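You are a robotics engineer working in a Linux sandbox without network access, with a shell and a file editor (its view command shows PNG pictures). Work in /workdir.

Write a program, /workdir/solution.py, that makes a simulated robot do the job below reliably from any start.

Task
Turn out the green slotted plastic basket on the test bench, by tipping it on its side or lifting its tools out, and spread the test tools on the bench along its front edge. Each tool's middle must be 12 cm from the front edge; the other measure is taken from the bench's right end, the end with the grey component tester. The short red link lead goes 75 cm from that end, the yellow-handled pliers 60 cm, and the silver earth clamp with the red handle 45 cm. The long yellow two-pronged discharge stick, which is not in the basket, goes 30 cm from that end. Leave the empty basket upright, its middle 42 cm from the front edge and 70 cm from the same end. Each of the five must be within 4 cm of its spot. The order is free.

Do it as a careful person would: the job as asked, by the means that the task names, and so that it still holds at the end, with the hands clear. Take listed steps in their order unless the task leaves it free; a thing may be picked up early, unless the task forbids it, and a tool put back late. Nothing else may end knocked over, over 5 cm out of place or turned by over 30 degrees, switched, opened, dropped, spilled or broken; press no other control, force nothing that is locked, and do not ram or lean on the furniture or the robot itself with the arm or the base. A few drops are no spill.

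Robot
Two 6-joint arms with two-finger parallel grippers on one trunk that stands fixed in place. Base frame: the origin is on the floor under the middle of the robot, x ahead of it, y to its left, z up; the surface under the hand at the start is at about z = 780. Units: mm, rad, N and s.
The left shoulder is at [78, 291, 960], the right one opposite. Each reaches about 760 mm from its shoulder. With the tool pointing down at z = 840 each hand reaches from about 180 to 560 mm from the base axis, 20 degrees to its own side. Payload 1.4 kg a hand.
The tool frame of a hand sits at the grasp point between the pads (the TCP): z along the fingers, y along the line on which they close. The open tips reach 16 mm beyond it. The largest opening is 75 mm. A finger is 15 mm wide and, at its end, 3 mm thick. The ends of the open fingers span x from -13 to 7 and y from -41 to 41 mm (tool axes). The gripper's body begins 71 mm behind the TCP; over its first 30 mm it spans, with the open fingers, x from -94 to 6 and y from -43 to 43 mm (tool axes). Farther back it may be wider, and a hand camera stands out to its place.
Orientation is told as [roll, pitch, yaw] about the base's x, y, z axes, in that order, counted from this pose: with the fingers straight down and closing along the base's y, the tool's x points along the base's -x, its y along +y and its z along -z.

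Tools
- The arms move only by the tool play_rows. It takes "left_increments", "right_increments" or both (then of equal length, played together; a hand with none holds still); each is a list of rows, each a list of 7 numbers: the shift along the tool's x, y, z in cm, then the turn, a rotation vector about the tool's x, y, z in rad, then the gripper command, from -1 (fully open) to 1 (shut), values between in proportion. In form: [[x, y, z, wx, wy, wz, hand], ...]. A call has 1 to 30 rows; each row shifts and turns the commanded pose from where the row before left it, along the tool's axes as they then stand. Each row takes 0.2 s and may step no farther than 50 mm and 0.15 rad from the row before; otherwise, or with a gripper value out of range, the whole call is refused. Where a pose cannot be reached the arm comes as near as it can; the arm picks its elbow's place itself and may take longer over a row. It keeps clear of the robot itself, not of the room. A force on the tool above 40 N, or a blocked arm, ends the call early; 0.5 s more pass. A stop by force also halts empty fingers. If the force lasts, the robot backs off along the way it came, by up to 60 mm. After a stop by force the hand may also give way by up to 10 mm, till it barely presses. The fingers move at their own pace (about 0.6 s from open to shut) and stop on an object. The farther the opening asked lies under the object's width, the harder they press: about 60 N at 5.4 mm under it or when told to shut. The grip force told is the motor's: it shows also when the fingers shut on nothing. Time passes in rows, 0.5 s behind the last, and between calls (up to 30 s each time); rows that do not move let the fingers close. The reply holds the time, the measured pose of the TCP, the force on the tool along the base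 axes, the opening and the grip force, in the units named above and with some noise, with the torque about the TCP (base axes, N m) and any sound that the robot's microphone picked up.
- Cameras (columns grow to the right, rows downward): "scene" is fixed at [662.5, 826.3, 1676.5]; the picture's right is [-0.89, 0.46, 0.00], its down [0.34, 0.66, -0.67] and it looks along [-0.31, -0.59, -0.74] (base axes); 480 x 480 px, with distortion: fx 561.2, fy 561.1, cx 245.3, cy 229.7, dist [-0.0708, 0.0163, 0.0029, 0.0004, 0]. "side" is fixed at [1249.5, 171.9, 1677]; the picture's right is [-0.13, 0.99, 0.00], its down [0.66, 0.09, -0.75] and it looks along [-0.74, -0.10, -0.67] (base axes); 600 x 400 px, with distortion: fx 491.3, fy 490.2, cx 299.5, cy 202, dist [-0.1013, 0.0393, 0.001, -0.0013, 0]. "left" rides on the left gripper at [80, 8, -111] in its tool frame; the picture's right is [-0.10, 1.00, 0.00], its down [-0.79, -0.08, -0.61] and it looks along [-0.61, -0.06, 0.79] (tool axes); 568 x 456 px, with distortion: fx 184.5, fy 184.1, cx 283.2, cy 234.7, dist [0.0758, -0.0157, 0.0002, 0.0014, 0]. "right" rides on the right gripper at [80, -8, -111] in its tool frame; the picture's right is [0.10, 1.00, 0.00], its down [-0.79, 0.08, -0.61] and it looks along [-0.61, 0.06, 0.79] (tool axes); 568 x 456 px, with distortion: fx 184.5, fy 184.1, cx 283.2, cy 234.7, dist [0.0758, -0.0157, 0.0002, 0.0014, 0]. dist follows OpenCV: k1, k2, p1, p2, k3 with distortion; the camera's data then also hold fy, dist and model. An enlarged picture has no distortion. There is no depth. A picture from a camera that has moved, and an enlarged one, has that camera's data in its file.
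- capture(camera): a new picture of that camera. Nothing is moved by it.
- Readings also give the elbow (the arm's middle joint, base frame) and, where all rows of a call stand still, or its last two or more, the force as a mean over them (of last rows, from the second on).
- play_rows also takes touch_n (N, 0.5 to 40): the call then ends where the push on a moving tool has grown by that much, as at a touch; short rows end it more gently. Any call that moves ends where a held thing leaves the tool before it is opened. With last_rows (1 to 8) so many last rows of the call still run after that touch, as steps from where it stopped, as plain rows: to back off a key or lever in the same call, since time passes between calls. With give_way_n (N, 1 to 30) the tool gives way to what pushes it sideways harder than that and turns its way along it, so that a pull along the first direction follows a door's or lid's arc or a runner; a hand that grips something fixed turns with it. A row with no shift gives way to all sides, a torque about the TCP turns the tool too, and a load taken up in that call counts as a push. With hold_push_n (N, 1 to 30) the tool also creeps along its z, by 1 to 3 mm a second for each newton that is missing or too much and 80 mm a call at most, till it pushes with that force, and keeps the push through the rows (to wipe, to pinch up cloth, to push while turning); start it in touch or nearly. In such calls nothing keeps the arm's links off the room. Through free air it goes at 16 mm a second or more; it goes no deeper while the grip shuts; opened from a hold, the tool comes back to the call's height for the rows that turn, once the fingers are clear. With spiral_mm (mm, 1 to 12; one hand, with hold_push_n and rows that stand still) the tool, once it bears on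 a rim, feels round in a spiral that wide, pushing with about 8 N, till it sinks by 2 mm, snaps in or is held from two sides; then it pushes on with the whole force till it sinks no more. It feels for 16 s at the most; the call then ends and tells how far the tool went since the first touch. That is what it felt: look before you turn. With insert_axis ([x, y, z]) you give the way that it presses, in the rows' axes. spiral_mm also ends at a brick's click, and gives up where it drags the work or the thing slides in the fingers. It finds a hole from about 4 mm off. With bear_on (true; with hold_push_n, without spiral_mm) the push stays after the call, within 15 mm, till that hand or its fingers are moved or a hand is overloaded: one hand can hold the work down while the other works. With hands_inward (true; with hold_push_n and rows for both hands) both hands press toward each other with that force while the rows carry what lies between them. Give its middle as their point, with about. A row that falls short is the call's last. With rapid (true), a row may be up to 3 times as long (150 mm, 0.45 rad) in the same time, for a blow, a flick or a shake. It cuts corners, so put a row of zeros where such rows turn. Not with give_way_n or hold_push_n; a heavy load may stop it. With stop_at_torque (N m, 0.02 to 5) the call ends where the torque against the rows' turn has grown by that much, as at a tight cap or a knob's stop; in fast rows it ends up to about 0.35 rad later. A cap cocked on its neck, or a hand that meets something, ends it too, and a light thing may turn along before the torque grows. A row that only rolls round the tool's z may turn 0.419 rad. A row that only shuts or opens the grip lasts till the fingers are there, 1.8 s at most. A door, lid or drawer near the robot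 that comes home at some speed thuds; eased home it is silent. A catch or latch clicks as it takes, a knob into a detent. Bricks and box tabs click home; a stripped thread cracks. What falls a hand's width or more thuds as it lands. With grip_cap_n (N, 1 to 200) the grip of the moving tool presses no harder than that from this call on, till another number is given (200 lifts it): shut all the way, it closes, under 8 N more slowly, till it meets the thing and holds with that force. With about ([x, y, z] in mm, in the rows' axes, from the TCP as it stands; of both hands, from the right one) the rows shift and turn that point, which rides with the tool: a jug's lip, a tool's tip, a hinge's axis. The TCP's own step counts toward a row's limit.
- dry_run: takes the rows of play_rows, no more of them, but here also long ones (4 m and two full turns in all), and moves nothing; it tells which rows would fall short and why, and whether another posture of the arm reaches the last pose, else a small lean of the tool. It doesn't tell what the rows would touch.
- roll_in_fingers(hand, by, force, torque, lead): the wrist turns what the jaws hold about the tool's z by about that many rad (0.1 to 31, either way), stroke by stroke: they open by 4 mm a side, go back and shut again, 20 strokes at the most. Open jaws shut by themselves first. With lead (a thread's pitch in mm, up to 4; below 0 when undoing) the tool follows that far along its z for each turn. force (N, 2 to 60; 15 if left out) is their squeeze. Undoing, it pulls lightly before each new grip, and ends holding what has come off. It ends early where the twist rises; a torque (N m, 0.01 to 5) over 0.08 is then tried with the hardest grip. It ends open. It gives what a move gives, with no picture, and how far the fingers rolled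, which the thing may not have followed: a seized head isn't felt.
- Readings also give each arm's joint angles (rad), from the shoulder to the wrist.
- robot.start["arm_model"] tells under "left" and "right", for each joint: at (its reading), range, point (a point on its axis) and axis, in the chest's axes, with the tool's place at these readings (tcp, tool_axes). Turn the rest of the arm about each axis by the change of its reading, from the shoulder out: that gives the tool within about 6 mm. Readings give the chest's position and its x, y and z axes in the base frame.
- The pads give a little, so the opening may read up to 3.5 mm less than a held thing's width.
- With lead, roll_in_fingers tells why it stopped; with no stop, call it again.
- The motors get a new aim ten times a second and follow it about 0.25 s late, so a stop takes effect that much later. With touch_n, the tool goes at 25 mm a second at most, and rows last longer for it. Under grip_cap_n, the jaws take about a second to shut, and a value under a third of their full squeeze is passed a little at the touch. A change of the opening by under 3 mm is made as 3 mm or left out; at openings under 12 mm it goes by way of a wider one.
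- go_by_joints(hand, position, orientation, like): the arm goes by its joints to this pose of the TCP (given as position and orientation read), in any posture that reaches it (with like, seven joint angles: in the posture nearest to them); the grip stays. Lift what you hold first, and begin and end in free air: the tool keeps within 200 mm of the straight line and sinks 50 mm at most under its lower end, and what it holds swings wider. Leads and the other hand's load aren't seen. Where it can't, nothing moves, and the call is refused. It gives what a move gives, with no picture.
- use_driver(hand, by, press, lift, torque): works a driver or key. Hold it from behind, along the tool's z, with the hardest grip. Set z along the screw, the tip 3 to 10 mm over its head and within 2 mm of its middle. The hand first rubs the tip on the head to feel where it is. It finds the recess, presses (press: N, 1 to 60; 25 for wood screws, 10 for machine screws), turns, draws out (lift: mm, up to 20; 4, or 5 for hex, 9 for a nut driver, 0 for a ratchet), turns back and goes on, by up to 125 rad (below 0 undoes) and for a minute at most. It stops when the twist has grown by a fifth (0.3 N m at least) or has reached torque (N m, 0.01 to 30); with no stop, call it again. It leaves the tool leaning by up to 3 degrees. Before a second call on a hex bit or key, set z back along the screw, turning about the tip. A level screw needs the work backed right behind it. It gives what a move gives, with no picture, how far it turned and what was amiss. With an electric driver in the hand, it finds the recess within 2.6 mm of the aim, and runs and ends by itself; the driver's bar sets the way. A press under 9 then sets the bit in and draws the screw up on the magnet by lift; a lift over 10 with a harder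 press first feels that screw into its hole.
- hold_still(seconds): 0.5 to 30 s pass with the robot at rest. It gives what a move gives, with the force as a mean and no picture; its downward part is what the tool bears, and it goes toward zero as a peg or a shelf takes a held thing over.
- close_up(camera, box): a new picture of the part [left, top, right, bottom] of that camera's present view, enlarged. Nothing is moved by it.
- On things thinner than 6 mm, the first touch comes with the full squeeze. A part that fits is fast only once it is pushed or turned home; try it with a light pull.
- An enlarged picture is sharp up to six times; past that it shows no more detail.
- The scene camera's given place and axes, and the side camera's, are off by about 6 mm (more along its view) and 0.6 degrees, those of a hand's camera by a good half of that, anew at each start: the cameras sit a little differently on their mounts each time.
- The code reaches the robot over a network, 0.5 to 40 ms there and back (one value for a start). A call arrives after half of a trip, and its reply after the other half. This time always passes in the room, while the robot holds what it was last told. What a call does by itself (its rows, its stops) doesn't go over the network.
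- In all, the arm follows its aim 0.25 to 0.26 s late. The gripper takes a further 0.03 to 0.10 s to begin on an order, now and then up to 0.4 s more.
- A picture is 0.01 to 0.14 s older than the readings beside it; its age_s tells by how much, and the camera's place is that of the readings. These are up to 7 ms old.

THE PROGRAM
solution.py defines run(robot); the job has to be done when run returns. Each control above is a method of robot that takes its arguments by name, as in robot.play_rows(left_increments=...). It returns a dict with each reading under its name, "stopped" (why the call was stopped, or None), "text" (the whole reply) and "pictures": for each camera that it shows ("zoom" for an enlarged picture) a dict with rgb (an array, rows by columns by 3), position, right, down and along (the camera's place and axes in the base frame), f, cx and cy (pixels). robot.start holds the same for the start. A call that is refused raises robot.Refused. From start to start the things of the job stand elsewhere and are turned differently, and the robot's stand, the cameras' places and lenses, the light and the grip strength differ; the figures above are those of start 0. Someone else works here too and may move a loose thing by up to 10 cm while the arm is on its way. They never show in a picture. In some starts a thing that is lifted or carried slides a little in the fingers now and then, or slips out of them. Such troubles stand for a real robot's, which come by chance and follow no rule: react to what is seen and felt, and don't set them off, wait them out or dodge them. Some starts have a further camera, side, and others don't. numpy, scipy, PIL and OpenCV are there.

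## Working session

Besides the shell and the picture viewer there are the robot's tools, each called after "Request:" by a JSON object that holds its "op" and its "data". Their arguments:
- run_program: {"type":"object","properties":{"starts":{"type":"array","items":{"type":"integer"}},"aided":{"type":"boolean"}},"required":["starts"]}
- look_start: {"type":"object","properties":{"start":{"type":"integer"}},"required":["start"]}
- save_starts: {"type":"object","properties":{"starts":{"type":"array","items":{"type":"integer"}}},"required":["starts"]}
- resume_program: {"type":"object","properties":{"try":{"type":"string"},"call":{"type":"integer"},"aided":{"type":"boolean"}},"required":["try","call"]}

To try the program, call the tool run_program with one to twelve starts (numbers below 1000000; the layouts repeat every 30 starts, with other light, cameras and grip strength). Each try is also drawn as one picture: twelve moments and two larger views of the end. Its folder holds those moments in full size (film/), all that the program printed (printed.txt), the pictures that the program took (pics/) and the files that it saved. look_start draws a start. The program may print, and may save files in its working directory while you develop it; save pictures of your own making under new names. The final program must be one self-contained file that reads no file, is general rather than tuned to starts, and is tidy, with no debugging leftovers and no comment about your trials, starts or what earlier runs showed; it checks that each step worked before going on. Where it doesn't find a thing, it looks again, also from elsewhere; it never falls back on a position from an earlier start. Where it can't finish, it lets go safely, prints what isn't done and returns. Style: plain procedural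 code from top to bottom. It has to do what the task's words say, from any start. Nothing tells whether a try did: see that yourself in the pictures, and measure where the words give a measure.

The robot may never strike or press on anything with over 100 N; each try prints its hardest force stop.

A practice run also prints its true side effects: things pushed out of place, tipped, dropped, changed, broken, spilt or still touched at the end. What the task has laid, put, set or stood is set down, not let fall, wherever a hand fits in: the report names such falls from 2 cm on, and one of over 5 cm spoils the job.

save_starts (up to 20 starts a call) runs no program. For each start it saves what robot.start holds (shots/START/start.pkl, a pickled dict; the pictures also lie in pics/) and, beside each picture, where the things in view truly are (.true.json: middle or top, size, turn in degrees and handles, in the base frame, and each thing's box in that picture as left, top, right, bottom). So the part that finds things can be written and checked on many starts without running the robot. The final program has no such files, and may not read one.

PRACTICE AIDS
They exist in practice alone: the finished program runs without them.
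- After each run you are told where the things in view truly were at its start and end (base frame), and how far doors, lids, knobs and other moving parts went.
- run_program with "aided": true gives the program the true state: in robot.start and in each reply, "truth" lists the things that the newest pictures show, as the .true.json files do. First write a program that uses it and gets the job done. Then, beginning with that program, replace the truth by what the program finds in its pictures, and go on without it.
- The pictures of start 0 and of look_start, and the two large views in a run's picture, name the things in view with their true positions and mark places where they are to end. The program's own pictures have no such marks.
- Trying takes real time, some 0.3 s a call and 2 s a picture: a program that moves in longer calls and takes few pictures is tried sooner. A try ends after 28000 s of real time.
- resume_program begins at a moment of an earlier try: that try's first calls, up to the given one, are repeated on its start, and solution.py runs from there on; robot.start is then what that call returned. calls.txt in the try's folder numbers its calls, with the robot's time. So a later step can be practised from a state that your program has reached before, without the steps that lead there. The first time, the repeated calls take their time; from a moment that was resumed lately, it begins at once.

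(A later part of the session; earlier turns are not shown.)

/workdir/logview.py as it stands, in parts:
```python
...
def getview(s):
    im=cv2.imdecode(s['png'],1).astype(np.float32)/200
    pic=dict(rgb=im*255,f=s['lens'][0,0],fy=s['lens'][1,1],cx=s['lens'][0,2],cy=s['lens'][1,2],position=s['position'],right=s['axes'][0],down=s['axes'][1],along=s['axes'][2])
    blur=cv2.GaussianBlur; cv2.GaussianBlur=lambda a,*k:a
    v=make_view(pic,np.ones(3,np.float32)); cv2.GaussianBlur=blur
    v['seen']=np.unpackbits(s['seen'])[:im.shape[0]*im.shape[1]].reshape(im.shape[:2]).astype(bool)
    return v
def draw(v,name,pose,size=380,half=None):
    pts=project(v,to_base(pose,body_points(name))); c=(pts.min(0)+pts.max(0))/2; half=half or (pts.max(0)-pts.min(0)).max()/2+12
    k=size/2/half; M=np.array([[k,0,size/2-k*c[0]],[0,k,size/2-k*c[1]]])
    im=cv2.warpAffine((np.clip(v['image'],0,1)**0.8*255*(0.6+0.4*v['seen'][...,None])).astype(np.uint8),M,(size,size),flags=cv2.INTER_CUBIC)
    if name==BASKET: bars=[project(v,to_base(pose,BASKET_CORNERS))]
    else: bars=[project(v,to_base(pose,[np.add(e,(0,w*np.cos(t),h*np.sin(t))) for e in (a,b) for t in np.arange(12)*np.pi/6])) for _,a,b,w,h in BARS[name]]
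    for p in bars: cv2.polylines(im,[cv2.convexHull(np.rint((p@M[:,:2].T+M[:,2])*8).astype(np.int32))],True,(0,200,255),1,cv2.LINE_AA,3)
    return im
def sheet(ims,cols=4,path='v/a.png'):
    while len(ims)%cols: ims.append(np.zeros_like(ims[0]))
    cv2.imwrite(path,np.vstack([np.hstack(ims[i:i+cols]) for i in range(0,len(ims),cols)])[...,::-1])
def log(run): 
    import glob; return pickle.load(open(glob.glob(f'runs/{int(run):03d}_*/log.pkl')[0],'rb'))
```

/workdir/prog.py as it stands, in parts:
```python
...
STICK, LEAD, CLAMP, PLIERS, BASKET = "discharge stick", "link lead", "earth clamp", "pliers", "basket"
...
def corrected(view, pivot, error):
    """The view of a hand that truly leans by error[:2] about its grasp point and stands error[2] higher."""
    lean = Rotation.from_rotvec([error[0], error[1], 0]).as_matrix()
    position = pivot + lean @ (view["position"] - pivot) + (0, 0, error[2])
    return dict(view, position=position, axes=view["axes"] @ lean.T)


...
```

View /workdir/v/a.png

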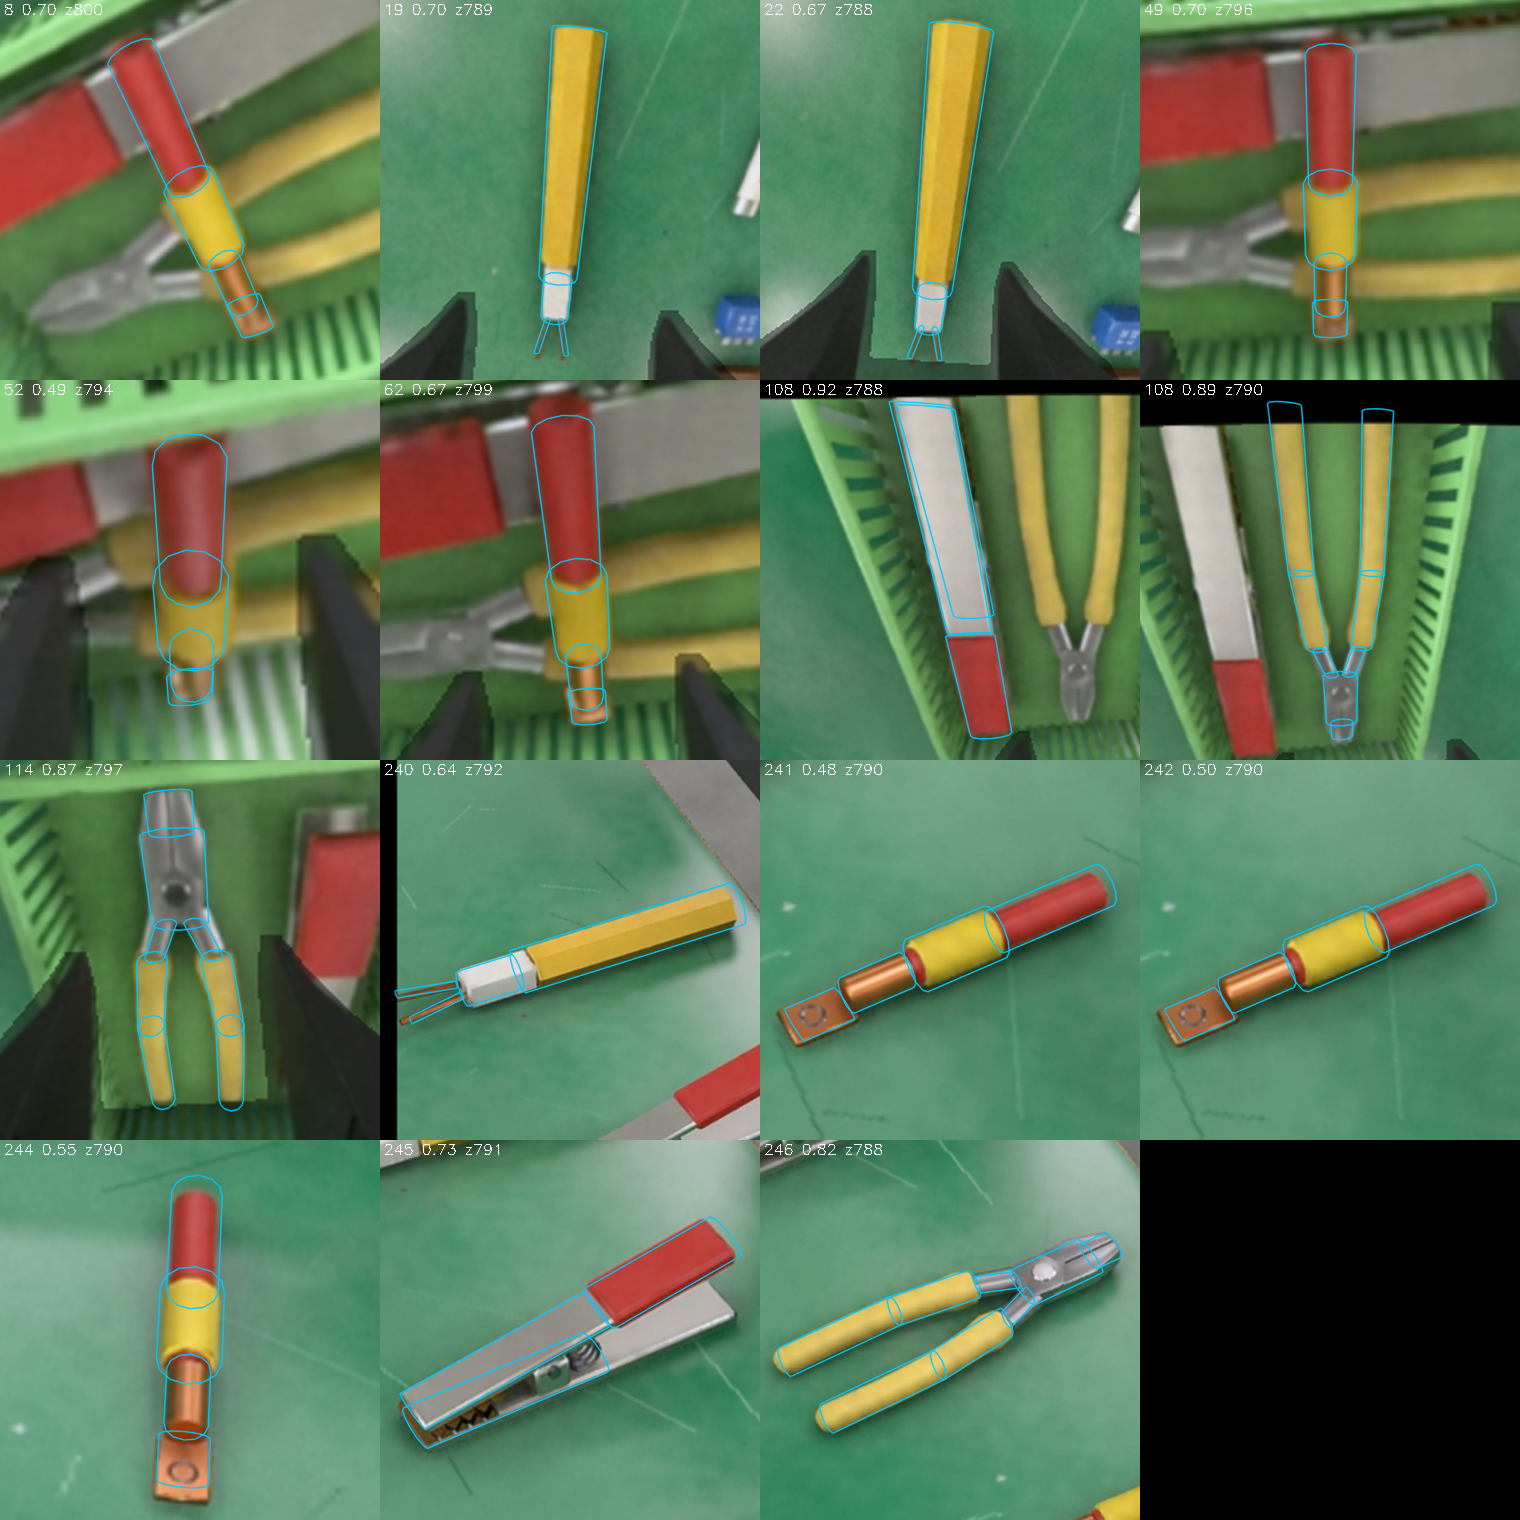

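```bash
cd /workdir; grep -v "far(" runs/004_start0/printed.txt | cut -c1-150 | sed 's/array//; s/  */ /g' | sed -n '/go#130/,/go#149/p;/go#159/,/go#171/p;/go#184/,/go#206/p' | grep -v "plan\|way"; python3 - <<'E'
from logview import *
L=log(4); ims=[]
for e in L:
    if e[0]=='tool' and e[5] and e[2]==CLAMP and e[1]>150:
        v=getview(e[8]); im=draw(v,CLAMP,e[6][0],size=500,half=240); cv2.putText(im,'%d'%e[1],(3,14),0,0.5,(255,255,255)); ims.append(im)
    if e[0]=='basket' and e[2] and e[1]>120 and e[1]<185:
        v=corrected(getview(e[5]),e[2][0],e[3][1]); im=draw(v,BASKET,e[3][0],size=500,half=240); cv2.putText(im,'%d'%e[1],(3,14),0,0.5,(255,255,255)); ims.append(im)
sheet(ims,4)
E
```

```text
 go#130 left (518 60 870 | 86 1 -6) lag [3.2 0.1 8.2] F [-4.1, 2.8, 0.6] open 59.8
 find pliers near ('(521 100 791 | 265 -6 0)', 0.87) true ([512.0, 116.0, 791.0], -90.0, 1) 1.4s
 go#132 left (511 58 852 | 85 1 -5) lag [2.1 0.3 6.5] F [-0.6, 0.1, 1.5] open 59.8
 go#133 left (513 57 840 | 85 1 -5) lag [ 2.1 -0. 2.8] F [7.0, -2.8, 0.0] open 59.8
 go#134 left (515 55 830 | 85 1 -6) lag [ 2.6 -1.3 7.7] F [-4.7, 1.8, 1.2] open 59.8
 go#135 left (513 57 814 | 85 1 -5) lag [ 0.3 -0.4 4.4] F [-3.9, 1.5, 1.6] open 59.8
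 go#136 left (515 56 812 | 85 1 -5) lag [ 1.8 -1.5 6.6] F [-0.6, -0.5, 1.9] open 59.8
 go#137 left (516 56 808 | 85 1 -5) lag [ 2.5 -1.9 7.7] F [0.3, -0.6, 1.6] open 59.8
 go#138 left (516 56 806 | 85 1 -5) lag [ 2.5 -1.7 10.7] F [0.9, -0.9, 3.6] open 59.8
 go#139 left (515 56 807 | 85 1 -5) lag [ 2. -1.5 2. ] F [-2.7, 1.6, 0.2] open 59.8
 lower#139 to 800 touched True (515 56 807 | 85 1 -5)
 go#140 left (515 56 807 | 85 1 -5) lag [ 2.3 -1.5 2.2] F [3.7, -1.6, 1.7] open 23.1
 take#140 pliers OK opening 23.1 at (515 56 807 | 85 1 -5) wanted (516 56 814 | 445 1 -5)
 go#141 left (507 61 886 | 85 1 -4) lag [ -3.2 2.8 -17.6] F [-6.8, 3.9, -4.9] open 23.1
 go#142 left (273 92 864 | 1 0 -1) lag [-0.9 0.8 -5.2] F [3.2, -1.2, -1.9] open 23.1
 go#143 left (274 90 818 | -0 -1 -1) lag [-0.5 -0.3 0.6] F [1.0, 0.1, -0.2] open 23.1
 go#144 left (274 90 813 | -0 -1 -1) lag [-0.6 -0. 0.9] F [0.2, 1.4, -1.2] open 23.1
 go#145 left (274 90 808 | -0 -1 -1) lag [-0.8 0.1 0.8] F [-0.7, 0.9, -0.6] open 23.1
 go#146 left (275 90 806 | -0 -1 -1) lag [-0.2 -0.2 3.8] F [-1.0, 0.4, 1.3] open 23.1
 go#147 left (275 90 805 | -0 -1 -1) lag [-0.2 -0.5 8.2] F [-1.7, 1.4, 5.9] open 23.1
 go#148 left (274 90 803 | -0 -2 -1) lag [-0.3 -0. 11. ] F [-2.6, 1.8, 6.3] open 23.1
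 go#149 left (274 91 804 | -0 -2 -1) lag [-0.4 0.5 1.7] F [-2.0, 1.2, 3.0] open 23.1
 go#159 left (464 85 916 | 87 8 -21) lag [ 0.4 1.2 -3.9] F [5.4, -1.6, 0.5] open 75.1
 find basket (456, 568) ('(492 103 780 | 86 0 0)', ([ 0.03, 0.08, -10.09])) true ([500.0, 117.0, 810.0], -90.0, 0)
 find earth clamp near ('(453 107 790 | 266 -2 0)', 0.89) true ([459.0, 117.0, 794.0], -90.0, 0) 1.1s
 go#161 left (457 82 900 | 86 2 -0) lag [4.1 0.9 5.1] F [-4.1, 2.1, 0.2] open 43.9
 go#162 left (453 82 875 | 85 1 1) lag [4.2 1.9 5. ] F [-1.9, 1.0, 1.4] open 43.9
 find earth clamp near ('(452 103 788 | 266 -0 0)', 0.74) true ([459.0, 117.0, 794.0], -90.0, 0) 1.1s
 go#164 left (452 78 862 | 86 3 -3) lag [3.8 2.7 1.9] F [7.9, -2.0, 2.6] open 43.9
 go#165 left (451 78 861 | 86 3 -3) lag [3.4 3.7 8.1] F [4.5, 0.4, 6.1] open 44.2
 go#166 left (458 68 863 | 86 7 -8) lag [10.4 -4.6 33.8] F [1.1, 0.5, 13.5] open 43.9
 go#167 left (458 67 862 | 86 7 -8) lag [ 17.4 -13.4 45. ] F [-3.0, 2.8, 13.5] open 43.9
 go#168 left (458 67 862 | 86 7 -8) lag [ 17.5 -13.5 49.6] F [0.8, 2.6, 18.4] open 43.9
 go#169 left (442 82 862 | 87 3 -4) lag [0.6 1.2 1. ] F [-8.0, 3.0, 0.6] open 43.9
 lower#169 to 825 touched True (442 82 862 | 87 3 -4)
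 take#169 earth clamp FAILED opening 43.9 at (442 82 862 | 87 3 -4) wanted (451 76 825 | 446 2 1)
 go#170 left (441 82 912 | 86 7 -18) lag [-0.2 2. -8.2] F [-0.7, 0.8, -1.9] open 43.9
 go#171 left (134 563 986 | 75 0 -0) lag [ 3.7 3.1 -4.1] F [2.8, 3.7, 0.9] open 75.1
```

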